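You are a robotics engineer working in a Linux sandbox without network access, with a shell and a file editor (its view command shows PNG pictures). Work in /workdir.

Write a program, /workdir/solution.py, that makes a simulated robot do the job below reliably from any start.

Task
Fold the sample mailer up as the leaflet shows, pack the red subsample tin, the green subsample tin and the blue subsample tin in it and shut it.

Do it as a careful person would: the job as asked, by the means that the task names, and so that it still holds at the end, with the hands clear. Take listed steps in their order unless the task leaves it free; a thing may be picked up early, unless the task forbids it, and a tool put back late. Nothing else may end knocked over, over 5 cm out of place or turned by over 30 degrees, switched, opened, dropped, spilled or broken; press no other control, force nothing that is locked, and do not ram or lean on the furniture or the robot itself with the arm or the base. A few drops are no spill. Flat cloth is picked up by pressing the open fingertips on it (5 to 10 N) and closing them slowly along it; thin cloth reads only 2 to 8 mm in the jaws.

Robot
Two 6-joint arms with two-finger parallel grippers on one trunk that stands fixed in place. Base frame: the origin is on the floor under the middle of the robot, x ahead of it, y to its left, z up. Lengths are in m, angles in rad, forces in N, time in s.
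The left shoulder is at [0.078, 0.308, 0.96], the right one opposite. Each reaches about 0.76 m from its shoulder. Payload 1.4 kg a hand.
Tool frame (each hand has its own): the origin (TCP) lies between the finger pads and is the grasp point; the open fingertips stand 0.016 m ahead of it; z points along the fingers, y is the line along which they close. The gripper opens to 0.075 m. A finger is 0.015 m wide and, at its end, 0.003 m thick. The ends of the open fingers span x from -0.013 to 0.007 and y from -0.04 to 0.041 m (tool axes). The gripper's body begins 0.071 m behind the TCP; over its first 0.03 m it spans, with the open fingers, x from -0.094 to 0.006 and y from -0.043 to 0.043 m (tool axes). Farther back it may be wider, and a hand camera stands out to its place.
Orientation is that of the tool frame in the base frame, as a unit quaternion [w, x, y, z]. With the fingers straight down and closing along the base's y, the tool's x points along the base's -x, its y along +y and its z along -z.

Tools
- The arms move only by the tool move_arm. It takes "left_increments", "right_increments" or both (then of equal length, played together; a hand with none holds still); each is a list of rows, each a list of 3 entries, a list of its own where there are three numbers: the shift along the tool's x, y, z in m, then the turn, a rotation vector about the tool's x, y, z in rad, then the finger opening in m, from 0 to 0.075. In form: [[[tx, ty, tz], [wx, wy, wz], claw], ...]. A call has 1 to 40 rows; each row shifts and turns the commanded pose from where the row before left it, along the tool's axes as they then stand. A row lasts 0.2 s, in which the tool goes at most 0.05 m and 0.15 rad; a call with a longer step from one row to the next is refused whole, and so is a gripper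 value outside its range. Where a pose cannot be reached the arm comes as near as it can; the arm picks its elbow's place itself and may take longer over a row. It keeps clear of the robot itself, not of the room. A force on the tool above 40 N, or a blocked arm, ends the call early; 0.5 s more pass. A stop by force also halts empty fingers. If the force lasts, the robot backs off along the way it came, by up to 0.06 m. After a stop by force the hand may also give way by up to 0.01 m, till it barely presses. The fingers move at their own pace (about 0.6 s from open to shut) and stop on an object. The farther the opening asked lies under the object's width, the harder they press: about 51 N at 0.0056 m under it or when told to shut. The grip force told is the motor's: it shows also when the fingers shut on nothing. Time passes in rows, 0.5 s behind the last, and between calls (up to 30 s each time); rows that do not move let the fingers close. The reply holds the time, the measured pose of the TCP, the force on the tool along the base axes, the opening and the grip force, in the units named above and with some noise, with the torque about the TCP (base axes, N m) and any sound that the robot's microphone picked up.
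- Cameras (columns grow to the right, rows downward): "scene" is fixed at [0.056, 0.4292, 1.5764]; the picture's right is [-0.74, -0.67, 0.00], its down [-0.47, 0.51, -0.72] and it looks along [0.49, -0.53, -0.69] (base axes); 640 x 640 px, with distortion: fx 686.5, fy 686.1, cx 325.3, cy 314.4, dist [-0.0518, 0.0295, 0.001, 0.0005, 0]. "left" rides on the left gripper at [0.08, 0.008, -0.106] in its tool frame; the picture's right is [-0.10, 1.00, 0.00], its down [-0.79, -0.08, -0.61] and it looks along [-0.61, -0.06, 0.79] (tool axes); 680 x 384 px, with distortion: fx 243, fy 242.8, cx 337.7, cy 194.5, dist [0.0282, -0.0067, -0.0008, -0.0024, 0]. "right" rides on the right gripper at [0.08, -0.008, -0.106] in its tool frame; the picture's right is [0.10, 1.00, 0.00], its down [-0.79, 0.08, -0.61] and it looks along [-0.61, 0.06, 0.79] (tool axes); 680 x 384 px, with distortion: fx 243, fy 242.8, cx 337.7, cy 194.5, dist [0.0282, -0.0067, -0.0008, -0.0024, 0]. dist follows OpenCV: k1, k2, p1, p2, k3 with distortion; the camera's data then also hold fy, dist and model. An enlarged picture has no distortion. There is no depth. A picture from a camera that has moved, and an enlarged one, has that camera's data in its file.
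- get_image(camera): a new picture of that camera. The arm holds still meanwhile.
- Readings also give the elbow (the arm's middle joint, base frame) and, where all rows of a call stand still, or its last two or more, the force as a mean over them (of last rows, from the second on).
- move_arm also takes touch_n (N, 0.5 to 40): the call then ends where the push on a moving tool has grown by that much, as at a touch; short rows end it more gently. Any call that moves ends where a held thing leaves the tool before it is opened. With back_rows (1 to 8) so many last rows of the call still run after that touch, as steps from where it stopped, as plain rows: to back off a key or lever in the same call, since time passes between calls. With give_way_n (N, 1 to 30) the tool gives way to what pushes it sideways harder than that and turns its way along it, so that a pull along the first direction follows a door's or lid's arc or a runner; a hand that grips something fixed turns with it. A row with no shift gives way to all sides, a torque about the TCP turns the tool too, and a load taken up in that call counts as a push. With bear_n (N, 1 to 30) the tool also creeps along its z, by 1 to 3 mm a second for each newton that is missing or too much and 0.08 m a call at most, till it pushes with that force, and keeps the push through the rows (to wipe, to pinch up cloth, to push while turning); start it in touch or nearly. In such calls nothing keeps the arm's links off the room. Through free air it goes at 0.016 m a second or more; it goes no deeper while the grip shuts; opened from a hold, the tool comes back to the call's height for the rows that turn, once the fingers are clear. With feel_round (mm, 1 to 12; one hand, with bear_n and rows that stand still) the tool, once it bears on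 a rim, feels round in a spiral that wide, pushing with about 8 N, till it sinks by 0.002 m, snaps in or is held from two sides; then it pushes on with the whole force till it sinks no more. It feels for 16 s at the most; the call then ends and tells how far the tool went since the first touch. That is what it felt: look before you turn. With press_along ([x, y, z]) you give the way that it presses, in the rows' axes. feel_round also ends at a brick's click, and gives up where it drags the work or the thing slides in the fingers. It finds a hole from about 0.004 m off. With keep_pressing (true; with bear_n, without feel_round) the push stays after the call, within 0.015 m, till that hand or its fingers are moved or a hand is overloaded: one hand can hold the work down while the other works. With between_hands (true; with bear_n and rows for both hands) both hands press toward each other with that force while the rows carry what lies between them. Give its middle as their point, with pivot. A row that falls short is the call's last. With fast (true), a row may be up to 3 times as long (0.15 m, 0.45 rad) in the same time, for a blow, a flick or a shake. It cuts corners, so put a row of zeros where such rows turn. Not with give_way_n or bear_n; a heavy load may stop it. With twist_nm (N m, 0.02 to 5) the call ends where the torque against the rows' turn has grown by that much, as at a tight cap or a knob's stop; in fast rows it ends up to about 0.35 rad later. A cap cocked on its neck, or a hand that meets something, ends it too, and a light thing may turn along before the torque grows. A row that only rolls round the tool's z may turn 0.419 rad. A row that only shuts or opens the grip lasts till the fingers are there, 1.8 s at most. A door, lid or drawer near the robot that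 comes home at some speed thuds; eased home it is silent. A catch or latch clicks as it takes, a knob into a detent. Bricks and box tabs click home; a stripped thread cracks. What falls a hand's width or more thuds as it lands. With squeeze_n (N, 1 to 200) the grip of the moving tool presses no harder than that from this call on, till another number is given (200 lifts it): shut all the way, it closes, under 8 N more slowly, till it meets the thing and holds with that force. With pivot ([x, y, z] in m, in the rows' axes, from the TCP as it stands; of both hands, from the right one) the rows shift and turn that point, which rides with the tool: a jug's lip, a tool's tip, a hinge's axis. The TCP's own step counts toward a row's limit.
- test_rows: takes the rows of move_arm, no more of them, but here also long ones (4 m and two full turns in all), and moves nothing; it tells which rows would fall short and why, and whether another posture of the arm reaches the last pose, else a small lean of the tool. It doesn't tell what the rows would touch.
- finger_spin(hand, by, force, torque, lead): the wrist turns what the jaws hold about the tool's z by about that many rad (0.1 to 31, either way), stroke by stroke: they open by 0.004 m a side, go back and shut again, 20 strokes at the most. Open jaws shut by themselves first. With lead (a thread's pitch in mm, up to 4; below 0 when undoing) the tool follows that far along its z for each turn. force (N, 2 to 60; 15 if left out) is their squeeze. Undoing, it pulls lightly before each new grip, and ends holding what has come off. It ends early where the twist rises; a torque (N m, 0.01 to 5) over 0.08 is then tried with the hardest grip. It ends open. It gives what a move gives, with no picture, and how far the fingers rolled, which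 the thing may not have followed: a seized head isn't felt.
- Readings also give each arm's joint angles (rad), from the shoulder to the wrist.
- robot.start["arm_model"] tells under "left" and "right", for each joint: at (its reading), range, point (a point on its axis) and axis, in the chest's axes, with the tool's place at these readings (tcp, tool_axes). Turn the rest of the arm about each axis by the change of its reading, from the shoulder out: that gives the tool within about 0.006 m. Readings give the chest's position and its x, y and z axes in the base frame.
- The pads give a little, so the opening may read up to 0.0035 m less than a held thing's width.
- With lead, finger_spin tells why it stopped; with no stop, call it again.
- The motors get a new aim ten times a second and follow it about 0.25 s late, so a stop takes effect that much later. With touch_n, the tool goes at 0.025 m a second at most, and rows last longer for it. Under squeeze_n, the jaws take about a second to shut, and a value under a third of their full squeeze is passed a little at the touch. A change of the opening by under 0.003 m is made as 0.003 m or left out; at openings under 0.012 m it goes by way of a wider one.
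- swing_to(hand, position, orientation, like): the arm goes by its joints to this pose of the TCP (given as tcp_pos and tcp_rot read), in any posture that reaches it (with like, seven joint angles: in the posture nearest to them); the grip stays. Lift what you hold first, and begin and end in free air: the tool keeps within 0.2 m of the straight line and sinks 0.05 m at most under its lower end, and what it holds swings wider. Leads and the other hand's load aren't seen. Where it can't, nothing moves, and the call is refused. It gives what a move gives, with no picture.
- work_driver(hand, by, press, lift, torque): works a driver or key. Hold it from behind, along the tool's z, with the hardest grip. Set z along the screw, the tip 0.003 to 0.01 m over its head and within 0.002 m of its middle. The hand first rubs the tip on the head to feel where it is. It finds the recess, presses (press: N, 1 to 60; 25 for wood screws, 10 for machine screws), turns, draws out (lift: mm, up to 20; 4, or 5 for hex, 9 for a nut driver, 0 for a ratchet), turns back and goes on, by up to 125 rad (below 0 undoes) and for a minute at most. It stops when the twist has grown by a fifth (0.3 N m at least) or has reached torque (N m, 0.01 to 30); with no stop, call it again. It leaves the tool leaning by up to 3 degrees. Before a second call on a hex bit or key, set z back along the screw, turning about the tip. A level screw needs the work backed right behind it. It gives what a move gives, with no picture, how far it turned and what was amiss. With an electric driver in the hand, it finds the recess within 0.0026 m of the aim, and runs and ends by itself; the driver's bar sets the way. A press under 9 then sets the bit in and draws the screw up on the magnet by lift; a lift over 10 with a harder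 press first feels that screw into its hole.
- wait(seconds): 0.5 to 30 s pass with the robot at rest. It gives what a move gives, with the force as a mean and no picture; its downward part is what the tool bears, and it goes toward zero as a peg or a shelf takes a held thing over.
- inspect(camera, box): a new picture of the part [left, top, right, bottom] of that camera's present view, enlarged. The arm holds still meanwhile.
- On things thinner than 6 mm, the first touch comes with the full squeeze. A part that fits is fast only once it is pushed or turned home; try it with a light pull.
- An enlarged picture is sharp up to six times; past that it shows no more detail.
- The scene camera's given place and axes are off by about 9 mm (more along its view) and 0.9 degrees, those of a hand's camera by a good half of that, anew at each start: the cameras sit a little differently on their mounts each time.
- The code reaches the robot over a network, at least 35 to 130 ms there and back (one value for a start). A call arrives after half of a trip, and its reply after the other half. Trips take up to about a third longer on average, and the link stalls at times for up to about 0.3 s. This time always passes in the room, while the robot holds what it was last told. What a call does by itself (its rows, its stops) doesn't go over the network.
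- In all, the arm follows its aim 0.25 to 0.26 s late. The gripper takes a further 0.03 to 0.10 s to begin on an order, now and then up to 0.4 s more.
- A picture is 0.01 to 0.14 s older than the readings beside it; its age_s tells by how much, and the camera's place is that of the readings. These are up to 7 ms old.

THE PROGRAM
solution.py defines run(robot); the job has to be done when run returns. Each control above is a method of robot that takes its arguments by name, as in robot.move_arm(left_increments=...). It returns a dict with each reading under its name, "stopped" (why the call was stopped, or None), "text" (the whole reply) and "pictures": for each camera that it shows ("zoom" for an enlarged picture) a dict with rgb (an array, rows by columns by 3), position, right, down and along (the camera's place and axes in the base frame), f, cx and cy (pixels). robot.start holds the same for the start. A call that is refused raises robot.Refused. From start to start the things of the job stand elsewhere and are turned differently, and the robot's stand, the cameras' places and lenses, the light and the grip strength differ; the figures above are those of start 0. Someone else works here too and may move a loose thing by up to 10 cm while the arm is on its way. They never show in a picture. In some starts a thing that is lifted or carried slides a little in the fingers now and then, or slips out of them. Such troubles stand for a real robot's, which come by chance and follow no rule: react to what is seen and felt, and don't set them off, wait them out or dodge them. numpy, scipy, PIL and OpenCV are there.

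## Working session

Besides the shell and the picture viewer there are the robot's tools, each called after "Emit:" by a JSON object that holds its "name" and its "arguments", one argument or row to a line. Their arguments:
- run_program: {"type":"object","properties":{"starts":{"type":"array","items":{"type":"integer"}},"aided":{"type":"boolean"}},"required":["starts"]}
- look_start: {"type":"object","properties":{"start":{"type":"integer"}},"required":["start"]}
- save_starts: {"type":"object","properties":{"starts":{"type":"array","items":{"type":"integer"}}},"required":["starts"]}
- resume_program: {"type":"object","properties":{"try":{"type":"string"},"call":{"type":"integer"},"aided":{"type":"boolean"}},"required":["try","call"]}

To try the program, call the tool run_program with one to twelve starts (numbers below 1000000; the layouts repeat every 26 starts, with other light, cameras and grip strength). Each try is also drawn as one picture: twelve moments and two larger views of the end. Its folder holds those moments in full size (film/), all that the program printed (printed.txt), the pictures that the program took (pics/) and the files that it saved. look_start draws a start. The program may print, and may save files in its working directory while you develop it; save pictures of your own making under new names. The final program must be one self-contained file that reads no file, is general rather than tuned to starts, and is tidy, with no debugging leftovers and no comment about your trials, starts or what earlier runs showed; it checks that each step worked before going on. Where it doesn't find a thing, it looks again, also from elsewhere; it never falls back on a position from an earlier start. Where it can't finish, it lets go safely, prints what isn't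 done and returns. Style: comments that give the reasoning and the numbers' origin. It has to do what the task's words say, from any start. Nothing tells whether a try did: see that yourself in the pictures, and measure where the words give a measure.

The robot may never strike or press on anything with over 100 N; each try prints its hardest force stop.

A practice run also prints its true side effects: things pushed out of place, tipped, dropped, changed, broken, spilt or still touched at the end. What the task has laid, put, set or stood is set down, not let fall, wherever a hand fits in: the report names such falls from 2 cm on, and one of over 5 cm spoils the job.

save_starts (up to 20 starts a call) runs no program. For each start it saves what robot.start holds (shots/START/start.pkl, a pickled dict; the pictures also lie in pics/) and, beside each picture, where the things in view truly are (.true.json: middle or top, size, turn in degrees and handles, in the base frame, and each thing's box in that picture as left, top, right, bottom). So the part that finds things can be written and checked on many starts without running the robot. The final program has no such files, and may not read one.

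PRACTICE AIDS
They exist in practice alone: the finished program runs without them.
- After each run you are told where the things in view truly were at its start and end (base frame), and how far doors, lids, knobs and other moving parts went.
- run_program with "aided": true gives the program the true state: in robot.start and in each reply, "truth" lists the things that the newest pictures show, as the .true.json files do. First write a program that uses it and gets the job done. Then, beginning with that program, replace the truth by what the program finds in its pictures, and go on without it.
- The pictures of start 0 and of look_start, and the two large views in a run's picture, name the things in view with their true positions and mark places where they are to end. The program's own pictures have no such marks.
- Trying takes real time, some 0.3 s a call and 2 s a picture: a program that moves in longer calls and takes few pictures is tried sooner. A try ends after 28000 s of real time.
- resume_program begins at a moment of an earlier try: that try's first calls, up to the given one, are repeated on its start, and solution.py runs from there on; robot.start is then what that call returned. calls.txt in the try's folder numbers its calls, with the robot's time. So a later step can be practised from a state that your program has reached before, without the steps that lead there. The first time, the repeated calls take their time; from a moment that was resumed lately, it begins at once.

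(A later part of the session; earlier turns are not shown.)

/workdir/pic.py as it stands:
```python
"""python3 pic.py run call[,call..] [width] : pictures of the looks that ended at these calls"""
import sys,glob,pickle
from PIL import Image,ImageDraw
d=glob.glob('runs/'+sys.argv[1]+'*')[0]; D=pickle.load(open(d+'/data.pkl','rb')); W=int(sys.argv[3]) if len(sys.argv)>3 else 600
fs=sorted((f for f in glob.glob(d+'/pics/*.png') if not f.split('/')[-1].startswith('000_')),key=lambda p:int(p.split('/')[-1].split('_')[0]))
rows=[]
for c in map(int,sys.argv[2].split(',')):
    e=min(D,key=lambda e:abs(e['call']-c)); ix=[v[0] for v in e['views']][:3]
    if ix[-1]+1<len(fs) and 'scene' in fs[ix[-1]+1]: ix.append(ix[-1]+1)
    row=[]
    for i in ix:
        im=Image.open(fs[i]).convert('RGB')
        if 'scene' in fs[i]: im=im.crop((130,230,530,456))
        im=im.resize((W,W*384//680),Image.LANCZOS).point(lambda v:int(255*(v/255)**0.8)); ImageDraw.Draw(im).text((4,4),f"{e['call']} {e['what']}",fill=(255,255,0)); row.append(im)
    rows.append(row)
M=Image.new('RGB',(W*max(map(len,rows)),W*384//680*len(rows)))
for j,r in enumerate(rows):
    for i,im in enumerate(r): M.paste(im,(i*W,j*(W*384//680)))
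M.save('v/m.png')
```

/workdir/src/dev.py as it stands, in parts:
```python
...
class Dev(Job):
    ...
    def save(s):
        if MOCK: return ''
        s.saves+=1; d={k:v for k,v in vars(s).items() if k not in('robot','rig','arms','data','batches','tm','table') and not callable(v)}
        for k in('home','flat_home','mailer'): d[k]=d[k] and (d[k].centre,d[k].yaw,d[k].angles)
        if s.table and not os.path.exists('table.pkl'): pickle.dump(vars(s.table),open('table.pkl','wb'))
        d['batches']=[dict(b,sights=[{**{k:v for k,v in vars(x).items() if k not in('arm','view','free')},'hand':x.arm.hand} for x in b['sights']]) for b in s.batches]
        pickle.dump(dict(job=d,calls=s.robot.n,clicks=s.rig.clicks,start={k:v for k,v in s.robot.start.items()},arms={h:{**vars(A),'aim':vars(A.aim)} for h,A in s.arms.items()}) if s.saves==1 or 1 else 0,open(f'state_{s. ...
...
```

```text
truly, at the end (base frame, m): sample mailer middle [0.41, -0.027, 0.741], turned -95.0 degrees; subsample tin middle [0.412, -0.026, 0.752], turned 99.0 degrees; sample mailer inside top [0.414, -0.027, 0.743], turned -95.0 degrees; subsample tin middle [0.411, 0.025, 0.752], turned 76.0 degrees; subsample tin middle [0.404, -0.077, 0.752], turned 38.0 degrees; sample mailer right wall top middle [0.403, -0.117, 0.799], turned to 93.3 degrees (shut 90.0, open 0.0); sample mailer left wall top middle [0.417, 0.063, 0.799], turned to 93.7 degrees (shut 90.0, open 0.0); sample mailer left front ear middle [0.388, 0.065, 0.769], turned to 89.4 degrees (shut 90.0, open 0.0); sample mailer right front ear middle [0.374, -0.114, 0.769], turned to 89.4 degrees (shut 90.0, open 0.0); sample mailer right outer wall middle [0.403, -0.12, 0.771], turned to 89.5 degrees (shut 90.0, open 0.0); sample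 mailer left outer wall middle [0.417, 0.066, 0.771], turned to 89.5 degrees (shut 90.0, open 0.0); sample mailer right inner wall middle [0.403, -0.113, 0.771], turned to 86.0 degrees (shut 90.0, open 0.0); sample mailer left inner wall middle [0.417, 0.059, 0.771], turned to 85.6 degrees (shut 90.0, open 0.0); sample mailer right lid wing middle [0.405, -0.107, 0.776], turned to 95.6 degrees (shut 90.0, open 0.0); sample mailer left lid wing middle [0.417, 0.053, 0.776], turned to 93.4 degrees (shut 90.0, open 0.0); sample mailer lid middle [0.41, -0.027, 0.797], turned to 91.5 degrees (shut 90.0, open 0.0)
truly, parts that move: sample mailer left inner wall turns from 90 (shut) to 0 (open) degrees: -0 at the start, -0 to 111.4 on the way, 85.6 at the end; sample mailer left wall top turns from 90 (shut) to 0 (open) degrees: -0 at the start, -0.9 to 95 on the way, 93.7 at the end; sample mailer left outer wall turns from 90 (shut) to 0 (open) degrees: -0 at the start, -0.1 to 90.5 on the way, 89.5 at the end; sample mailer left front ear turns from 90 (shut) to 0 (open) degrees: -0 at the start, -0 to 133.5 on the way, 89.4 at the end; sample mailer left back ear turns from 90 (shut) to 0 (open) degrees: 0 at the start, -32.1 to 134.1 on the way, 89.5 at the end; sample mailer right front ear turns from 90 (shut) to 0 (open) degrees: -0 at the start, -0 to 134.1 on the way, 89.4 at the end; sample mailer front wall turns from 90 (shut) to 0 (open) degrees: 0 at the start, 0 to 103.3 on the way, 89.3 at the end; sample mailer right outer wall turns from 90 (shut) to 0 (open) degrees: -0 at the start, -0.1 to 90.4 on the way, 89.5 at the end

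start 162: the program ran to its end; ended at 1460 s after 816 calls; force stops 0; side effects: none; picture: runs/151_start162/film.png
truly, at the start (base frame, m): sample mailer middle [0.418, 0.04, 0.741], turned -91.0 degrees; subsample tin middle [0.558, 0.263, 0.749], turned 108.0 degrees; sample mailer inside top [0.422, 0.04, 0.743], turned -91.0 degrees; subsample tin middle [0.688, 0.297, 0.749], turned 148.0 degrees; subsample tin middle [0.597, -0.231, 0.749], turned 139.0 degrees; sample mailer right front ear middle [0.338, -0.071, 0.741], turned to -0.0 degrees (shut 90.0, open 0.0); sample mailer left inner wall middle [0.42, 0.227, 0.741], turned to -0.0 degrees (shut 90.0, open 0.0); sample mailer left wall top middle [0.419, 0.195, 0.741], turned to -0.0 degrees (shut 90.0, open 0.0); sample mailer right outer wall middle [0.417, -0.082, 0.741], turned to -0.0 degrees (shut 90.0, open 0.0); sample mailer right wall top middle [0.417, -0.115, 0.741], turned to -0.0 degrees (shut 90.0, open 0.0); sample mailer right inner wall middle [0.416, -0.146, 0.741], turned to -0.0 degrees (shut 90.0, open 0.0); sample mailer left outer wall middle [0.419, 0.163, 0.741], turned to -0.0 degrees (shut 90.0, open 0.0); sample mailer left front ear middle [0.34, 0.153, 0.741], turned to -0.0 degrees (shut 90.0, open 0.0); sample mailer front wall middle [0.338, 0.041, 0.741], turned to -0.0 degrees (shut 90.0, open 0.0); sample mailer left back ear middle [0.498, 0.152, 0.741], turned to 0.0 degrees (shut 90.0, open 0.0); sample mailer right back ear middle [0.496, -0.073, 0.741], turned to 0.0 degrees (shut 90.0, open 0.0)
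truly, at the end (base frame, m): sample mailer middle [0.417, -0.037, 0.741], turned -95.0 degrees; subsample tin middle [0.413, -0.037, 0.752], turned 19.0 degrees; sample mailer inside top [0.421, -0.038, 0.743], turned -95.0 degrees; subsample tin middle [0.419, 0.015, 0.752], turned 55.0 degrees; subsample tin middle [0.411, -0.086, 0.752], turned -145.0 degrees; sample mailer right wall top middle [0.408, -0.127, 0.799], turned to 93.9 degrees (shut 90.0, open 0.0); sample mailer right outer wall middle [0.408, -0.13, 0.771], turned to 89.5 degrees (shut 90.0, open 0.0); sample mailer right front ear middle [0.379, -0.124, 0.769], turned to 89.4 degrees (shut 90.0, open 0.0); sample mailer left wall top middle [0.425, 0.052, 0.799], turned to 93.7 degrees (shut 90.0, open 0.0); sample mailer right inner wall middle [0.409, -0.123, 0.771], turned to 85.4 degrees (shut 90.0, open 0.0); sample mailer right lid wing middle [0.41, -0.117, 0.776], turned to 95.2 degrees (shut 90.0, open 0.0); sample mailer left front ear middle [0.396, 0.055, 0.769], turned to 89.4 degrees (shut 90.0, open 0.0); sample mailer left outer wall middle [0.426, 0.056, 0.771], turned to 89.5 degrees (shut 90.0, open 0.0); sample mailer left inner wall middle [0.425, 0.049, 0.771], turned to 85.6 degrees (shut 90.0, open 0.0); sample mailer left lid wing middle [0.426, 0.042, 0.776], turned to 95.7 degrees (shut 90.0, open 0.0); sample mailer lid middle [0.417, -0.037, 0.797], turned to 91.5 degrees (shut 90.0, open 0.0)
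truly, parts that move: sample mailer right front ear turns from 90 (shut) to 0 (open) degrees: -0 at the start, -0 to 140 on the way, 89.4 at the end; sample mailer left inner wall turns from 90 (shut) to 0 (open) degrees: -0 at the start, -0 to 111.9 on the way, 85.6 at the end; sample mailer left wall top turns from 90 (shut) to 0 (open) degrees: -0 at the start, -1 to 94.9 on the way, 93.7 at the end; sample mailer right outer wall turns from 90 (shut) to 0 (open) degrees: -0 at the start, -0.1 to 90.5 on the way, 89.5 at the end; sample mailer right wall top turns from 90 (shut) to 0 (open) degrees: -0 at the start, -0.9 to 94.9 on the way, 93.9 at the end; sample mailer right inner wall turns from 90 (shut) to 0 (open) degrees: -0 at the start, -0 to 111 on the way, 85.4 at the end; sample mailer left outer wall turns from 90 (shut) to 0 (open) degrees: -0 at the start, -0.1 to 90.6 on the way, 89.5 at the end; sample mailer left front ear turns from 90 (shut) to 0 (open) degrees: -0 at the start, -0 to 137.1 on the way, 89.4 at the end

start 168: the program ran to its end; ended at 1449 s after 788 calls; force stops 0; side effects: none; picture: runs/151_start168/film.png
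truly, at the start (base frame, m): sample mailer middle [0.393, -0.122, 0.741], turned -122.0 degrees; subsample tin middle [0.372, 0.135, 0.749], turned -176.0 degrees; sample mailer inside top [0.396, -0.124, 0.743], turned -122.0 degrees; subsample tin middle [0.575, 0.235, 0.749], turned 168.0 degrees; subsample tin middle [0.297, -0.367, 0.749], turned -157.0 degrees; sample mailer left front ear middle [0.385, 0.015, 0.741], turned to -0.0 degrees (shut 90.0, open 0.0); sample mailer right wall top middle [0.311, -0.254, 0.741], turned to -0.0 degrees (shut 90.0, open 0.0); sample mailer right outer wall middle [0.328, -0.226, 0.741], turned to -0.0 degrees (shut 90.0, open 0.0); sample mailer right inner wall middle [0.295, -0.281, 0.741], turned to -0.0 degrees (shut 90.0, open 0.0); sample mailer right front ear middle [0.266, -0.176, 0.741], turned to -0.0 degrees (shut 90.0, open 0.0); sample mailer right back ear middle [0.401, -0.259, 0.741], turned to 0.0 degrees (shut 90.0, open 0.0); sample mailer left wall top middle [0.474, 0.01, 0.741], turned to -0.0 degrees (shut 90.0, open 0.0); sample mailer left inner wall middle [0.491, 0.036, 0.741], turned to -0.0 degrees (shut 90.0, open 0.0); sample mailer left outer wall middle [0.457, -0.018, 0.741], turned to -0.0 degrees (shut 90.0, open 0.0); sample mailer front wall middle [0.325, -0.08, 0.741], turned to 0.0 degrees (shut 90.0, open 0.0); sample mailer back wall middle [0.461, -0.165, 0.741], turned to -0.0 degrees (shut 90.0, open 0.0)
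truly, at the end (base frame, m): sample mailer middle [0.419, -0.038, 0.741], turned -96.0 degrees; subsample tin middle [0.416, -0.035, 0.752], turned 114.0 degrees; sample mailer inside top [0.423, -0.038, 0.743], turned -96.0 degrees; subsample tin middle [0.429, 0.01, 0.752], turned 79.0 degrees; subsample tin middle [0.412, -0.086, 0.752], turned -60.0 degrees; sample mailer right wall top middle [0.41, -0.128, 0.799], turned to 93.6 degrees (shut 90.0, open 0.0); sample mailer left wall top middle [0.428, 0.052, 0.799], turned to 93.3 degrees (shut 90.0, open 0.0); sample mailer right outer wall middle [0.41, -0.131, 0.771], turned to 89.5 degrees (shut 90.0, open 0.0); sample mailer right front ear middle [0.381, -0.125, 0.769], turned to 89.4 degrees (shut 90.0, open 0.0); sample mailer right inner wall middle [0.411, -0.124, 0.771], turned to 85.7 degrees (shut 90.0, open 0.0); sample mailer right lid wing middle [0.412, -0.118, 0.776], turned to 95.3 degrees (shut 90.0, open 0.0); sample mailer left front ear middle [0.398, 0.055, 0.769], turned to 89.4 degrees (shut 90.0, open 0.0); sample mailer left outer wall middle [0.428, 0.055, 0.771], turned to 89.5 degrees (shut 90.0, open 0.0); sample mailer left inner wall middle [0.427, 0.048, 0.771], turned to 86.0 degrees (shut 90.0, open 0.0); sample mailer left lid wing middle [0.428, 0.042, 0.776], turned to 95.2 degrees (shut 90.0, open 0.0); sample mailer lid middle [0.419, -0.038, 0.797], turned to 91.5 degrees (shut 90.0, open 0.0)
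truly, parts that move: sample mailer left front ear turns from 90 (shut) to 0 (open) degrees: -0 at the start, -0 to 142.3 on the way, 89.4 at the end; sample mailer right wall top turns from 90 (shut) to 0 (open) degrees: -0 at the start, -0.6 to 98.3 on the way, 93.6 at the end; sample mailer right outer wall turns from 90 (shut) to 0 (open) degrees: -0 at the start, -0.1 to 90.6 on the way, 89.5 at the end; sample mailer right inner wall turns from 90 (shut) to 0 (open) degrees: -0 at the start, -0 to 102.1 on the way, 85.7 at the end; sample mailer right front ear turns from 90 (shut) to 0 (open) degrees: -0 at the start, -0 to 139.7 on the way, 89.4 at the end; sample mailer right back ear turns from 90 (shut) to 0 (open) degrees: 0 at the start, -71.6 to 135.5 on the way, 89.5 at the end; sample mailer left wall top turns from 90 (shut) to 0 (open) degrees: -0 at the start, -0.8 to 94.9 on the way, 93.3 at the end; sample mailer left inner wall turns from 90 (shut) to 0 (open) degrees: -0 at the start, -0 to 111 on the way, 86 at the end

start 173: the program ran to its end; ended at 1503 s after 885 calls; force stops 2, the hardest at 40 N; side effects: none; picture: runs/151_start173/film.png
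truly, at the start (base frame, m): sample mailer middle [0.465, 0.022, 0.741], turned -93.0 degrees; subsample tin middle [0.772, 0.128, 0.749], turned -102.0 degrees; subsample tin middle [0.71, 0.21, 0.749], turned 112.0 degrees; subsample tin middle [0.485, -0.235, 0.749], turned -46.0 degrees; sample mailer right front ear middle [0.381, -0.086, 0.741], turned to -0.0 degrees (shut 90.0, open 0.0); sample mailer right wall top middle [0.458, -0.132, 0.741], turned to -0.0 degrees (shut 90.0, open 0.0); sample mailer right inner wall middle [0.456, -0.164, 0.741], turned to 0.0 degrees (shut 90.0, open 0.0); sample mailer right outer wall middle [0.459, -0.1, 0.741], turned to -0.0 degrees (shut 90.0, open 0.0); sample mailer left front ear middle [0.391, 0.138, 0.741], turned to -0.0 degrees (shut 90.0, open 0.0); sample mailer front wall middle [0.385, 0.026, 0.741], turned to -0.0 degrees (shut 90.0, open 0.0); sample mailer left wall top middle [0.472, 0.177, 0.741], turned to -0.0 degrees (shut 90.0, open 0.0); sample mailer left outer wall middle [0.471, 0.145, 0.741], turned to -0.0 degrees (shut 90.0, open 0.0); sample mailer left inner wall middle [0.473, 0.209, 0.741], turned to -0.0 degrees (shut 90.0, open 0.0); sample mailer right back ear middle [0.539, -0.093, 0.741], turned to 0.0 degrees (shut 90.0, open 0.0); sample mailer back wall middle [0.546, 0.019, 0.741], turned to -0.0 degrees (shut 90.0, open 0.0); sample mailer left back ear middle [0.549, 0.131, 0.741], turned to 0.0 degrees (shut 90.0, open 0.0)
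truly, at the end (base frame, m): sample mailer middle [0.433, -0.036, 0.741], turned -91.0 degrees; subsample tin middle [0.429, -0.037, 0.752], turned -177.0 degrees; sample mailer inside top [0.437, -0.036, 0.743], turned -91.0 degrees; subsample tin middle [0.43, 0.013, 0.752], turned 30.0 degrees; subsample tin middle [0.426, -0.085, 0.752], turned 28.0 degrees; sample mailer right wall top middle [0.432, -0.126, 0.799], turned to 93.8 degrees (shut 90.0, open 0.0); sample mailer left wall top middle [0.434, 0.055, 0.799], turned to 93.5 degrees (shut 90.0, open 0.0); sample mailer right front ear middle [0.402, -0.125, 0.769], turned to 89.4 degrees (shut 90.0, open 0.0); sample mailer right outer wall middle [0.432, -0.129, 0.771], turned to 89.5 degrees (shut 90.0, open 0.0); sample mailer right inner wall middle [0.432, -0.122, 0.771], turned to 85.5 degrees (shut 90.0, open 0.0); sample mailer left front ear middle [0.405, 0.055, 0.769], turned to 89.4 degrees (shut 90.0, open 0.0); sample mailer right lid wing middle [0.433, -0.115, 0.776], turned to 96.2 degrees (shut 90.0, open 0.0); sample mailer left outer wall middle [0.434, 0.058, 0.771], turned to 89.5 degrees (shut 90.0, open 0.0); sample mailer right back ear middle [0.46, -0.126, 0.769], turned to 89.5 degrees (shut 90.0, open 0.0); sample mailer left inner wall middle [0.434, 0.051, 0.771], turned to 85.7 degrees (shut 90.0, open 0.0); sample mailer left lid wing middle [0.435, 0.045, 0.776], turned to 94.7 degrees (shut 90.0, open 0.0)
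truly, parts that move: sample mailer right front ear turns from 90 (shut) to 0 (open) degrees: -0 at the start, -0 to 136.5 on the way, 89.4 at the end; sample mailer right wall top turns from 90 (shut) to 0 (open) degrees: -0 at the start, -0.7 to 98.4 on the way, 93.8 at the end; sample mailer right inner wall turns from 90 (shut) to 0 (open) degrees: 0 at the start, 0 to 110.7 on the way, 85.5 at the end; sample mailer right outer wall turns from 90 (shut) to 0 (open) degrees: -0 at the start, -0.3 to 90.5 on the way, 89.5 at the end; sample mailer left front ear turns from 90 (shut) to 0 (open) degrees: -0 at the start, -0 to 141.4 on the way, 89.4 at the end; sample mailer front wall turns from 90 (shut) to 0 (open) degrees: -0 at the start, -0 to 103.5 on the way, 89.3 at the end; sample mailer left wall top turns from 90 (shut) to 0 (open) degrees: -0 at the start, -0.8 to 95 on the way, 93.5 at the end; sample mailer left outer wall turns from 90 (shut) to 0 (open) degrees: -0 at the start, -0.2 to 90.5 on the way, 89.5 at the end

start 176: the program ran to its end; ended at 1484 s after 796 calls; force stops 0; side effects: none; picture: runs/151_start176/film.png
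truly, at the start (base frame, m): sample mailer middle [0.485, -0.113, 0.741], turned 50.0 degrees; subsample tin middle [0.506, 0.1, 0.749], turned -42.0 degrees; sample mailer inside top [0.482, -0.11, 0.743], turned 50.0 degrees; subsample tin middle [0.412, 0.194, 0.749], turned 155.0 degrees; subsample tin middle [0.445, -0.557, 0.749], turned -172.0 degrees; sample mailer tuck flap middle [0.306, 0.038, 0.741], turned to -0.0 degrees (shut 90.0, open 0.0); sample mailer lid middle [0.363, -0.01, 0.741], turned to -0.0 degrees (shut 90.0, open 0.0); sample mailer left lid wing middle [0.297, -0.089, 0.741], turned to 0.0 degrees (shut 90.0, open 0.0); sample mailer left back ear middle [0.353, -0.148, 0.741], turned to 0.0 degrees (shut 90.0, open 0.0); sample mailer right lid wing middle [0.43, 0.069, 0.741], turned to 0.0 degrees (shut 90.0, open 0.0); sample mailer left wall top middle [0.386, -0.232, 0.741], turned to -0.0 degrees (shut 90.0, open 0.0); sample mailer back wall middle [0.424, -0.061, 0.741], turned to -0.0 degrees (shut 90.0, open 0.0); sample mailer left inner wall middle [0.366, -0.256, 0.741], turned to -0.0 degrees (shut 90.0, open 0.0); sample mailer left outer wall middle [0.407, -0.207, 0.741], turned to -0.0 degrees (shut 90.0, open 0.0); sample mailer right back ear middle [0.497, 0.024, 0.741], turned to 0.0 degrees (shut 90.0, open 0.0); sample mailer left front ear middle [0.474, -0.25, 0.741], turned to -0.0 degrees (shut 90.0, open 0.0)
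truly, at the end (base frame, m): sample mailer middle [0.411, -0.04, 0.741], turned -96.0 degrees; subsample tin middle [0.41, -0.042, 0.752], turned -114.0 degrees; sample mailer inside top [0.415, -0.04, 0.743], turned -96.0 degrees; subsample tin middle [0.414, 0.01, 0.752], turned 76.0 degrees; subsample tin middle [0.403, -0.09, 0.752], turned -59.0 degrees; sample mailer right wall top middle [0.401, -0.129, 0.799], turned to 93.2 degrees (shut 90.0, open 0.0); sample mailer right front ear middle [0.372, -0.126, 0.769], turned to 89.4 degrees (shut 90.0, open 0.0); sample mailer right outer wall middle [0.401, -0.133, 0.771], turned to 89.5 degrees (shut 90.0, open 0.0); sample mailer left wall top middle [0.421, 0.05, 0.799], turned to 93.5 degrees (shut 90.0, open 0.0); sample mailer right inner wall middle [0.401, -0.125, 0.771], turned to 86.1 degrees (shut 90.0, open 0.0); sample mailer right lid wing middle [0.403, -0.119, 0.776], turned to 95.1 degrees (shut 90.0, open 0.0); sample mailer left front ear middle [0.392, 0.053, 0.769], turned to 89.4 degrees (shut 90.0, open 0.0); sample mailer left outer wall middle [0.421, 0.053, 0.771], turned to 89.5 degrees (shut 90.0, open 0.0); sample mailer left inner wall middle [0.42, 0.046, 0.771], turned to 85.8 degrees (shut 90.0, open 0.0); sample mailer left lid wing middle [0.421, 0.041, 0.776], turned to 93.1 degrees (shut 90.0, open 0.0); sample mailer lid middle [0.411, -0.04, 0.797], turned to 91.5 degrees (shut 90.0, open 0.0)
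truly, parts that move: sample mailer tuck flap turns from 90 (shut) to 0 (open) degrees: -0 at the start, -0 to 123.7 on the way, 88 at the end; sample mailer lid turns from 90 (shut) to 0 (open) degrees: -0 at the start, -46.5 to 91.5 on the way, 91.5 at the end; sample mailer left lid wing turns from 90 (shut) to 0 (open) degrees: 0 at the start, 0 to 159.7 on the way, 93.1 at the end; sample mailer left back ear turns from 90 (shut) to 0 (open) degrees: 0 at the start, -73.3 to 132.4 on the way, 89.5 at the end; sample mailer right lid wing turns from 90 (shut) to 0 (open) degrees: 0 at the start, -23.6 to 161.5 on the way, 95.1 at the end; sample mailer left wall top turns from 90 (shut) to 0 (open) degrees: -0 at the start, -1 to 94.8 on the way, 93.5 at the end; sample mailer back wall turns from 90 (shut) to 0 (open) degrees: -0 at the start, -0.1 to 161.1 on the way, 91.2 at the end; sample mailer left inner wall turns from 90 (shut) to 0 (open) degrees: -0 at the start, -0 to 111.7 on the way, 85.8 at the end

start 178: the program ran to its end; ended at 1386 s after 785 calls; force stops 0; side effects: none; picture: runs/151_start178/film.png
truly, at the start (base frame, m): sample mailer middle [0.363, -0.067, 0.741], turned -100.0 degrees; subsample tin middle [0.536, 0.131, 0.749], turned 132.0 degrees; sample mailer inside top [0.367, -0.068, 0.743], turned -100.0 degrees; subsample tin middle [0.425, 0.221, 0.749], turned 113.0 degrees; subsample tin middle [0.338, -0.47, 0.749], turned -102.0 degrees; sample mailer left front ear middle [0.304, 0.057, 0.741], turned to -0.0 degrees (shut 90.0, open 0.0); sample mailer left wall top middle [0.389, 0.085, 0.741], turned to -0.0 degrees (shut 90.0, open 0.0); sample mailer left outer wall middle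 [0.383, 0.053, 0.741], turned to -0.0 degrees (shut 90.0, open 0.0); sample mailer left inner wall middle [0.394, 0.116, 0.741], turned to -0.0 degrees (shut 90.0, open 0.0); sample mailer front wall middle [0.284, -0.054, 0.741], turned to 0.0 degrees (shut 90.0, open 0.0); sample mailer left back ear middle [0.46, 0.03, 0.741], turned to 0.0 degrees (shut 90.0, open 0.0); sample mailer right front ear middle [0.266, -0.165, 0.741], turned to -0.0 degrees (shut 90.0, open 0.0); sample mailer right outer wall middle [0.342, -0.188, 0.741], turned to -0.0 degrees (shut 90.0, open 0.0); sample mailer right wall top middle [0.337, -0.22, 0.741], turned to -0.0 degrees (shut 90.0, open 0.0); sample mailer right inner wall middle [0.331, -0.251, 0.741], turned to -0.0 degrees (shut 90.0, open 0.0); sample mailer back wall middle [0.442, -0.081, 0.741], turned to -0.0 degrees (shut 90.0, open 0.0)
truly, at the end (base frame, m): sample mailer middle [0.407, -0.034, 0.741], turned -94.0 degrees; subsample tin middle [0.405, -0.033, 0.752], turned 61.0 degrees; sample mailer inside top [0.411, -0.034, 0.743], turned -94.0 degrees; subsample tin middle [0.407, 0.016, 0.752], turned 35.0 degrees; subsample tin middle [0.401, -0.083, 0.752], turned 12.0 degrees; sample mailer right wall top middle [0.401, -0.124, 0.799], turned to 93.3 degrees (shut 90.0, open 0.0); sample mailer left wall top middle [0.413, 0.056, 0.799], turned to 93.4 degrees (shut 90.0, open 0.0); sample mailer right front ear middle [0.372, -0.122, 0.769], turned to 89.4 degrees (shut 90.0, open 0.0); sample mailer right outer wall middle [0.401, -0.127, 0.771], turned to 89.5 degrees (shut 90.0, open 0.0); sample mailer left front ear middle [0.384, 0.058, 0.769], turned to 89.4 degrees (shut 90.0, open 0.0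); sample mailer right inner wall middle [0.402, -0.12, 0.771], turned to 86.0 degrees (shut 90.0, open 0.0); sample mailer right lid wing middle [0.403, -0.114, 0.776], turned to 94.7 degrees (shut 90.0, open 0.0); sample mailer left outer wall middle [0.413, 0.06, 0.771], turned to 89.5 degrees (shut 90.0, open 0.0); sample mailer left inner wall middle [0.413, 0.053, 0.771], turned to 85.9 degrees (shut 90.0, open 0.0); sample mailer left lid wing middle [0.413, 0.046, 0.776], turned to 95.1 degrees (shut 90.0, open 0.0); sample mailer lid middle [0.408, -0.034, 0.797], turned to 91.4 degrees (shut 90.0, open 0.0)
truly, parts that move: sample mailer left front ear turns from 90 (shut) to 0 (open) degrees: -0 at the start, -0 to 133.7 on the way, 89.4 at the end; sample mailer left wall top turns from 90 (shut) to 0 (open) degrees: -0 at the start, -0.7 to 94.8 on the way, 93.4 at the end; sample mailer left outer wall turns from 90 (shut) to 0 (open) degrees: -0 at the start, -0.2 to 90.5 on the way, 89.5 at the end; sample mailer left inner wall turns from 90 (shut) to 0 (open) degrees: -0 at the start, -0 to 110.8 on the way, 85.9 at the end; sample mailer front wall turns from 90 (shut) to 0 (open) degrees: 0 at the start, 0 to 103.8 on the way, 89.2 at the end; sample mailer left back ear turns from 90 (shut) to 0 (open) degrees: 0 at the start, -74.7 to 135.8 on the way, 89.5 at the end; sample mailer right front ear turns from 90 (shut) to 0 (open) degrees: -0 at the start, -0 to 135 on the way, 89.4 at the end; sample mailer right outer wall turns from 90 (shut) to 0 (open) degrees: -0 at the start, -0.1 to 90.5 on the way, 89.5 at the end

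start 181: the program ran to its end; ended at 1381 s after 801 calls; force stops 1, the hardest at 40 N; side effects: none; picture: runs/151_start181/film.png
truly, at the start (base frame, m): sample mailer middle [0.453, -0.077, 0.741], turned -99.0 degrees; subsample tin middle [0.425, 0.196, 0.749], turned -178.0 degrees; sample mailer inside top [0.456, -0.078, 0.743], turned -99.0 degrees; subsample tin middle [0.508, 0.218, 0.749], turned -147.0 degrees; subsample tin middle [0.611, -0.343, 0.749], turned 21.0 degrees; sample mailer right front ear middle [0.357, -0.176, 0.741], turned to -0.0 degrees (shut 90.0, open 0.0); sample mailer right outer wall middle [0.434, -0.198, 0.741], turned to -0.0 degrees (shut 90.0, open 0.0); sample mailer right wall top middle [0.429, -0.23, 0.741], turned to -0.0 degrees (shut 90.0, open 0.0); sample mailer right inner wall middle [0.424, -0.261, 0.741], turned to -0.0 degrees (shut 90.0, open 0.0); sample mailer front wall middle [0.373, -0.065, 0.741], turned to 0.0 degrees (shut 90.0, open 0.0); sample mailer right back ear middle [0.513, -0.2, 0.741], turned to 0.0 degrees (shut 90.0, open 0.0); sample mailer back wall middle [0.532, -0.09, 0.741], turned to -0.0 degrees (shut 90.0, open 0.0); sample mailer right lid wing middle [0.595, -0.204, 0.741], turned to 0.0 degrees (shut 90.0, open 0.0); sample mailer left front ear middle [0.392, 0.046, 0.741], turned to -0.0 degrees (shut 90.0, open 0.0); sample mailer left outer wall middle [0.471, 0.044, 0.741], turned to -0.0 degrees (shut 90.0, open 0.0); sample mailer lid middle [0.61, -0.102, 0.741], turned to -0.0 degrees (shut 90.0, open 0.0)
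truly, at the end (base frame, m): sample mailer middle [0.431, -0.038, 0.741], turned -93.0 degrees; subsample tin middle [0.427, -0.037, 0.752], turned 106.0 degrees; sample mailer inside top [0.435, -0.038, 0.743], turned -93.0 degrees; subsample tin middle [0.429, 0.013, 0.752], turned 133.0 degrees; subsample tin middle [0.423, -0.085, 0.752], turned 110.0 degrees; sample mailer right wall top middle [0.426, -0.128, 0.799], turned to 93.7 degrees (shut 90.0, open 0.0); sample mailer right front ear middle [0.397, -0.126, 0.769], turned to 89.4 degrees (shut 90.0, open 0.0); sample mailer right outer wall middle [0.426, -0.132, 0.771], turned to 89.5 degrees (shut 90.0, open 0.0); sample mailer left wall top middle [0.436, 0.052, 0.799], turned to 93.9 degrees (shut 90.0, open 0.0); sample mailer right inner wall middle [0.426, -0.124, 0.771], turned to 85.6 degrees (shut 90.0, open 0.0); sample mailer right lid wing middle [0.428, -0.118, 0.776], turned to 96.0 degrees (shut 90.0, open 0.0); sample mailer left front ear middle [0.407, 0.053, 0.769], turned to 89.4 degrees (shut 90.0, open 0.0); sample mailer left outer wall middle [0.437, 0.055, 0.771], turned to 89.5 degrees (shut 90.0, open 0.0); sample mailer left inner wall middle [0.436, 0.048, 0.771], turned to 85.4 degrees (shut 90.0, open 0.0); sample mailer left lid wing middle [0.437, 0.041, 0.776], turned to 96.4 degrees (shut 90.0, open 0.0); sample mailer lid middle [0.431, -0.038, 0.797], turned to 91.5 degrees (shut 90.0, open 0.0)
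truly, parts that move: sample mailer right front ear turns from 90 (shut) to 0 (open) degrees: -0 at the start, -0 to 139.9 on the way, 89.4 at the end; sample mailer right outer wall turns from 90 (shut) to 0 (open) degrees: -0 at the start, -0.1 to 90.5 on the way, 89.5 at the end; sample mailer right wall top turns from 90 (shut) to 0 (open) degrees: -0 at the start, -0.6 to 98.4 on the way, 93.7 at the end; sample mailer right inner wall turns from 90 (shut) to 0 (open) degrees: -0 at the start, -0 to 111.5 on the way, 85.6 at the end; sample mailer front wall turns from 90 (shut) to 0 (open) degrees: 0 at the start, 0 to 104.5 on the way, 89.3 at the end; sample mailer right back ear turns from 90 (shut) to 0 (open) degrees: 0 at the start, -70 to 139.7 on the way, 89.5 at the end; sample mailer back wall turns from 90 (shut) to 0 (open) degrees: -0 at the start, -0.1 to 160.1 on the way, 91.2 at the end; sample mailer right lid wing turns from 90 (shut) to 0 (open) degrees: 0 at the start, -23.1 to 162.9 on the way, 96 at the end
```

```bash
cd /workdir && python3 odd.py 151 | cut -c1-260
```

```text
== 151_start156 layout 0
DONE
MB 824 calls 743 pics 169 time 1394 real 1464
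== 151_start157 layout 1
36 put the red tin aside| TROUBLE 43 the red tin is not where it was 0.0725 0.02 put_aside/pick_tin/pick_tin | 49 M-176,19,-26 | tins(6) r[-1 0] g[0 0] b[-1 1]
55 put the red tin aside| no red 80 0.16
244 raise the back wall | 250 M-1,3,2 | 277 M-4,-10,4 bw=135 rlw=-16 | 293 M-6,6,-1 bw=94 rbe=-38 rlw=-7 lbe=-37 WIDE
293 fold the right back ear in | 302 M-9,1,0 fw=87 | 323 M-9,-1,-0 bw=80 rbe=13 
323 fold the right back ear in | 334 M-10,-1,-0 bw=86 rbe=57 
DONE
MB 715 calls 831 pics 188 time 1506 real 1595
== 151_start160 layout 4
559 pack the red tin| 573 M4,-0,-1 | swing 575 l [0 0 0] 0.8 | swing 576 r [0 0 0] 0.8 | TROUBLE 576 a tin slipped out of the fingers 0.0 0.0199 pack/set_in/carry | 582 M1,0,-1 | tins(9) r[ 9 -15] g[0 2] b[-1 4]
591 pack the red tin| 601 M3,1,-1 | 615 M1,1,-1 | tins(9) r[3 2] g[-1 0] b[0 1] @[-1 2]
822 press the lid shut | 832 M-1,-3,1 l=90 tf=85 WIDE
DONE
MB 807 calls 832 pics 198 time 1426 real 1464
== 151_start162 layout 6
282 fold the right back ear in | 291 M-7,4,1 fw=87 | 307 M-7,3,0 rbe=5 
307 fold the right back ear in | 318 M-7,4,0 rbe=57 
DONE
MB 692 calls 816 pics 182 time 1460 real 1544
== 151_start168 layout 12
531 pack the red tin| TROUBLE 535 the red tin is not where it was 0.0718 0.02 pack/set_in/pick_tin/pick_tin | 541 M1,6,-2 
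546 pack the red tin| 557 M2,6,-2 | 577 M-0,6,-2 
DONE
MB 803 calls 788 pics 181 time 1448 real 1448
== 151_start169 layout 13
161 crease the back wall | 196 M0,-1,1 fw=11 bw=2 
196 crease the back wall | 240 M2,-2,1 fw=12 bw=27 
240 raise the front wall | 262 M2,-1,2 fw=41 
304 raise the front wall | STOP 309 row 12 (left hand): the arm was blocked (hand | swing 310 l [1 0 1] 0.8 | swing 311 r [0 0 0] 0.8 | TROUBLE 311 row 12 (left hand): the arm was bl raise_front/press_down/_logged/move/send/heed | 317 M86,-10,-9 bw=84 
317 raise the front wall | STOP 324 row 3 (right hand): force at 50 N (the readin | swing 325 l [1 0 1] 1.3 | swing 326 r [ 0 -1 0] 0.8 | TROUBLE 326 row 3 (right hand): the force on t raise_front/slip_under/_logged/move/send/heed | 340 M131,-50,-60 bw=100 l=1
340 fold the right back ear in | 353 M-6,-2,0 fw=89 bw=94 tf=22 llw=-32 | 368 M-6,-3,-0 rbe=6 
368 fold the right back ear in | 379 M-6,-3,-0 rbe=56 
550 roll the right inner wall down till it clicks | 583 M-10,-4,1 fw=94 row=91 rwt=73 riw=53 rlw=-12 WIDE| swing 588 l [1 0 1] 0.8 | swing 589 r [0 0 0] 0.8 | KEY 593 the right forearm leant 5 N | 597 M-8,-2,1 fw=88 bw=89 rfe=89 rbe=94 row=90 rwt=78 riw=112 
694 pack the blue tin| TROUBLE 697 the blue tin is not where it was 0.0198 0.0722 pack/set_in/pick_tin/pick_tin | 703 M-6,0,0 
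708 pack the blue tin| 721 M-6,0,-0 | 734 M-5,0,-0 | tins(6) r[0 0] g[ 0 -1] b[-4 0] @[-2 -3] @[-52 -6] @[47 -4]
847 put the tuck flap inside the front wall | 870 M10,-5,0 l=90 tf=78 WIDE
DONE
MB 765 calls 878 pics 197 time 1620 real 1789
== 151_start173 layout 17
37 put the red tin aside | draw red | 51 M-54,19,-0 | tins(6) r[ 67 -15] g[-1 0] b[0 1]
57 put the red tin aside | draw red | STOP 61 row 6 (left hand): force at 40 N (the reading | swing 62 l [0 0 0] 0.8 | swing 63 r [0 0 0] 0.7 | TROUBLE 63 row 6 (left hand): the force on th put_aside/draw_in/draw_in/drag_tin/follow/_logged/move/send/heed | 69 
91 put the red tin aside | draw red | STOP 95 row 6 (left hand): force at 40 N (the reading | swing 96 l [ 0 1 -1] 0.8 | swing 97 r [0 0 0] 0.7 | TROUBLE 97 row 6 (left hand): the force on th put_aside/draw_in/draw_in/drag_tin/follow/_logged/move/send/heed | 1
DONE
MB 964 calls 885 pics 235 time 1503 real 1526
== 151_start176 layout 20
0 find the mailer and the tins | TROUBLE 13 the left hand cannot reach [ 0.343 -0.017 0. survey/survey/calibrate/calibrate/travel/posture
19 find the mailer and the tins | cal [7. 1.] -0.3 12 / 12 miss 1.1| edge 0.244 near 10 blank [ 0.49 -0.11] 50
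88 slide the blank within reach | 95 M34,30,147 | 102 M66,-2,107 | 109 M66,-51,43 | 116 M20,-70,6 
116 slide the blank within reach | 123 M5,-9,2 | 130 M0,-1,1 tf=7 
DONE
MB 819 calls 796 pics 185 time 1484 real 1476
== 151_start178 layout 22
150 crease the back wall | 188 M15,-22,8 fw=10 bw=3 
188 crease the back wall | 230 M16,-22,8 fw=13 bw=34 
DONE
MB 872 calls 785 pics 168 time 1386 real 1444
== 151_start181 layout 25
454 roll the right inner wall down till it clicks | 469 M-1,-7,0 row=92 rwt=83 riw=54 | STOP 473 row 1 (left hand): force at 40 N (the reading | swing 474 l [0 0 0] 0.7 | swing 475 r [0 0 0] 0.8 | TROUBLE 475 row 1 (left hand): the force on th roll_side/latch/
484 roll the right inner wall down till it clicks | 495 M-6,-6,-0 fw=89 | 503 M-8,-5,-0 row=92 rwt=76 riw=56 | 516 M-8,-6,1 rfe=88 rbe=88 row=90 rwt=79 riw=91 
DONE
MB 853 calls 801 pics 185 time 1381 real 1443
== 151_start195 layout 13
84 slide the blank within reach | 91 M-18,-19,-43 | 98 M-11,-35,-6 | 105 M-3,-6,-2 
143 slide the blank within reach | 150 M0,0,-1 
172 crease the front wall | 182 M-1,-2,-1 fw=2 
182 crease the front wall | 192 M-1,-4,-1 fw=7 
DONE
MB 799 calls 769 pics 185 time 1416 real 1462
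== 151_start221 layout 13
DONE
MB 785 calls 767 pics 179 time 1405 real 1485
```

```bash
cd /workdir && sed -n 1,75p runs/151_start169/log.txt | cut -c1-200; echo; sed -n 1,45p runs/151_start178/log.txt | cut -c1-200
```

```text
0 find the mailer and the tins
   cal [ 1. -3.] -0.3 12 / 12 miss 0.9
   no green 34 0.50
   tins(7) r[0.3 0.1] g[0.55 0.16] b[ 0.55 -0.46]
   edge 0.238 near 48 blank [ 0.38 -0.17] -137
36 put the red tin aside
   grip L6 tip0,0 w40.7
   tins(4) r[0 2]
51 put the green tin aside
   grip L18 tip0,0 w40.7
   no green 65 0.68
   tins(5) g[4 1]
66 slide the blank within reach
   73 M-20,-18,-43    
   80 M-11,-36,-5    
   87 M-4,-7,-2    
   94 M0,-1,-1    
94 calibrate the arms
   cal [-0. -2.] 0.1 16 / 16 miss 1.2
   tins(5) r[-1  0] g[-3 -1] b[-2  1]
131 crease the left side flap
   141 M-2,-3,-1 liw=11   
141 crease the right side flap
   151 M-1,-3,-1 riw=12   
151 crease the front wall
   161 M-1,-3,-1 fw=6   
161 crease the back wall
   196 M0,-1,1 fw=11 bw=2   
196 crease the back wall
   240 M2,-2,1 fw=12 bw=27   
240 raise the front wall
   262 M2,-1,2 fw=41   
262 raise the back wall
   270 M2,-0,2    
   290 M0,-8,3 bw=135 rlw=-16   
   304 M0,3,-0 bw=94 rbe=-39 rlw=-5 lbe=-37   
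304 raise the front wall
  STOP 309 row 12 (left hand): the arm was blocked (hand
   swing 310 l [1 0 1] 0.8
   swing 311 r [0 0 0] 0.8
  TROUBLE 311 stopped in row 12 (left hand): the arm was bl raise_front/press_down/_logged/move/send/heed
   317 M86,-10,-9 bw=84   
317 raise the front wall
  STOP 324 row 3 (right hand): force at 50 N (the readin
   swing 325 l [1 0 1] 1.3
   swing 326 r [ 0 -1  0] 0.8
  TROUBLE 326 stopped in row 3 (right hand): the force on t raise_front/slip_under/_logged/move/send/heed
   340 M131,-50,-60 bw=100 l=19 llw=-37 tf!23  
340 fold the right back ear in
   353 M-6,-2,0 fw=89 bw=94 tf=22 llw=-32   
   368 M-6,-3,-0 rbe=6   
368 fold the right back ear in
   379 M-6,-3,-0 rbe=56   
379 fold the right back ear in
   390 M-7,-2,-1 bw=84 rbe=82 lbe=-33   
390 fold the right front ear in
   404 M-7,-2,-0 rfe=79   
404 fold the left back ear in
   410 M-1,21,-4 fw=51   
   426 M6,-1,-0 fw=87 rfe=85   
   439 M7,-1,-0 bw=93 lbe=56   
439 fold the left back ear in
   450 M6,-0,-0 bw=85 lbe=82   
450 fold the left front ear in
   464 M6,0,-0 lfe=77   
464 raise the left side wall
   481 M6,0,-0 lfe=83 low=47 lwt=4 liw=13   
481 roll the left inner wall down till it clicks
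   497 M6,1,-0 low=90 lwt=90 liw=54 lbe!89  
  SOUND 506 click
   511 M5,1,-0 l=12 lfe=110 lbe=93 low=90 lwt=82 liw=107 lfe!89 liw!94  
511 raise the right side wall
   517 M2,1,1 tf=17 lfe=90 lwt=88 liw=92   
   528 M-5,-4,-0 fw=87   
   550 M-7,-4,0 rbe=87 row=49 rwt=6 riw=12   

0 find the mailer and the tins
   cal [ 5. -3.] -0.2 11 / 12 miss 1.3
   no red 33 0.40
   tins(7) r[0.54 0.13] g[0.43 0.22] b[ 0.34 -0.47]
   edge 0.242 near 0 blank [ 0.37 -0.07] -100
36 put the red tin aside
   grip L22 tip-0,0 w40.6
   tins(4) r[-2  3]
55 put the green tin aside
   grip L6 tip0,0 w40.6
   tins(4) g[-8  2]
76 slide the blank within reach
   83 M9,-6,-1    
83 calibrate the arms
   cal [ 6. -2.] -0.1 16 / 16 miss 1.9
   tins(5) r[3 0] g[2 1] b[0 0]
120 crease the left side flap
   130 M8,-6,-1 liw=11   
130 crease the right side flap
   140 M8,-6,-1 riw=11   
140 crease the front wall
   150 M8,-8,-1 fw=6   
150 crease the back wall
   188 M15,-22,8 fw=10 bw=3   
188 crease the back wall
   230 M16,-22,8 fw=13 bw=34   
230 raise the front wall
   252 M16,-19,9 fw=51   
252 raise the back wall
   257 M16,-18,9    
   273 M17,-25,10 bw=135 rlw=-17   
   287 M16,-15,7 bw=93 rbe=-40 rlw=-5 lbe=-40   
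287 fold the right back ear in
   298 M-5,3,1 fw=87   
   313 M-6,3,0 rbe=55   
313 fold the right back ear in
   324 M-5,4,-0 bw=82 rbe=84   
324 fold the right front ear in
   337 M-4,5,-0 rfe=78   
337 fold the left back ear in
   343 M1,18,-3 fw=51   
   356 M4,-2,0 fw=88 lbe=-35   
   369 M4,-2,0 bw=93 lbe=53   
369 fold the left back ear in
   380 M4,-1,0 bw=82 lbe=81   
```

```bash
cd /workdir && python3 pic.py 151_start178 150,188 660 && cp v/m.png v/a.png && python3 pic.py 151_start169 161,196 660 && python3 - <<'E'
from PIL import Image
a=Image.open('v/a.png'); b=Image.open('v/m.png')
M=Image.new('RGB',(a.width,a.height+b.height)); M.paste(a,(0,0)); M.paste(b,(0,a.height)); M.save('v/m.png')
E
grep -n "class TableMap" -A48 src/d_see.py
```

```text
308:class TableMap:
309-    """The table as the first pictures showed it, leaving out what the blank and the tins then covered."""
310-
311-    def __init__(self, evidence, blank, tins):
312-        points = grid(np.arange(0.2, 0.8, 0.005), np.arange(-0.62, 0.47, 0.005))
313-        flat = blank.flat("base", points)
314-        covered = np.any([within(outline, flat, -9) for *_, outline in PANELS.values()]
315-                         + [np.linalg.norm(points - tin, axis=-1) < 0.045 for tin in tins], 0)
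316-        self.points = points[~covered]
317-        self.layers = [each.at(self.points, each.tint, each.bright) for each in evidence]
318-
319-    def bare(self, spot, radius):
320-        """Whether some picture shows nothing but plain table round a spot."""
321-        near = np.linalg.norm(self.points - spot, axis=1) <= radius
322-        return not near.any() or any(
323-            shown[near].all() and np.abs(tint[near]).max() < 0.13 and bright[near].min() > max(50, 0.72 * bright[near].max())
324-            for shown, tint, bright in self.layers)
325-
326-
327-# A tin is 42 mm wide and 19 high. Its lid has this tint against the table, round a white label 30 mm wide.
328-TIN_TOP = 0.019
329-LID_TINTS = {"red": 0.87 + 0.2j, "green": -0.43 + 0.48j, "blue": -0.31 - 0.5j}
330-COLOURS = tuple(LID_TINTS)
331-
332-
333-def lid_mask(evidence, colour):
334-    share = evidence.tint / LID_TINTS[colour]
335-    return (share.real > 0.38) & (np.abs(share.imag) < 0.45 * share.real) & (evidence.bright > 30) & (evidence.free > 0)
336-
337-
338-def tin_guesses(evidence, colour):
339-    """The places on the table where a picture has a patch of a lid's colour and about its size, likeliest first."""
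340-    view, guesses = evidence.view, []
341-    mask = cv2.morphologyEx(lid_mask(evidence, colour).astype(np.uint8), cv2.MORPH_CLOSE, np.ones((3, 3)))
342-    for outline in cv2.findContours(mask, cv2.RETR_EXTERNAL, cv2.CHAIN_APPROX_NONE)[0]:
343-        middle, sides, _ = cv2.minAreaRect(outline)
344-        ray = view.rays(np.array([middle]))[0]
345-        depth = (TABLE + 0.015 - view.place[2]) / min(ray[2], -1e-3)
346-        x, y, _ = view.place + depth * ray
347-        length, width = np.array([max(sides), min(sides)]) * depth / view.picture["f"]
348-        if 0.2 < x < 0.9 and -0.7 < y < 0.6 and 0.02 < length < 0.085 and width > 0.006:
349-            guesses.append((abs(length - 0.046), x, y))
350-    return [np.array([x, y, TABLE]) for _, x, y in sorted(guesses)]
351-
352-
353-def round_tin(point):
354-    """A square round the lid of a tin that stands at this point."""
355-    return point + np.array([[x, y, TIN_TOP] for x in (-0.05, 0.05) for y in (-0.05, 0.05)])
356-
```

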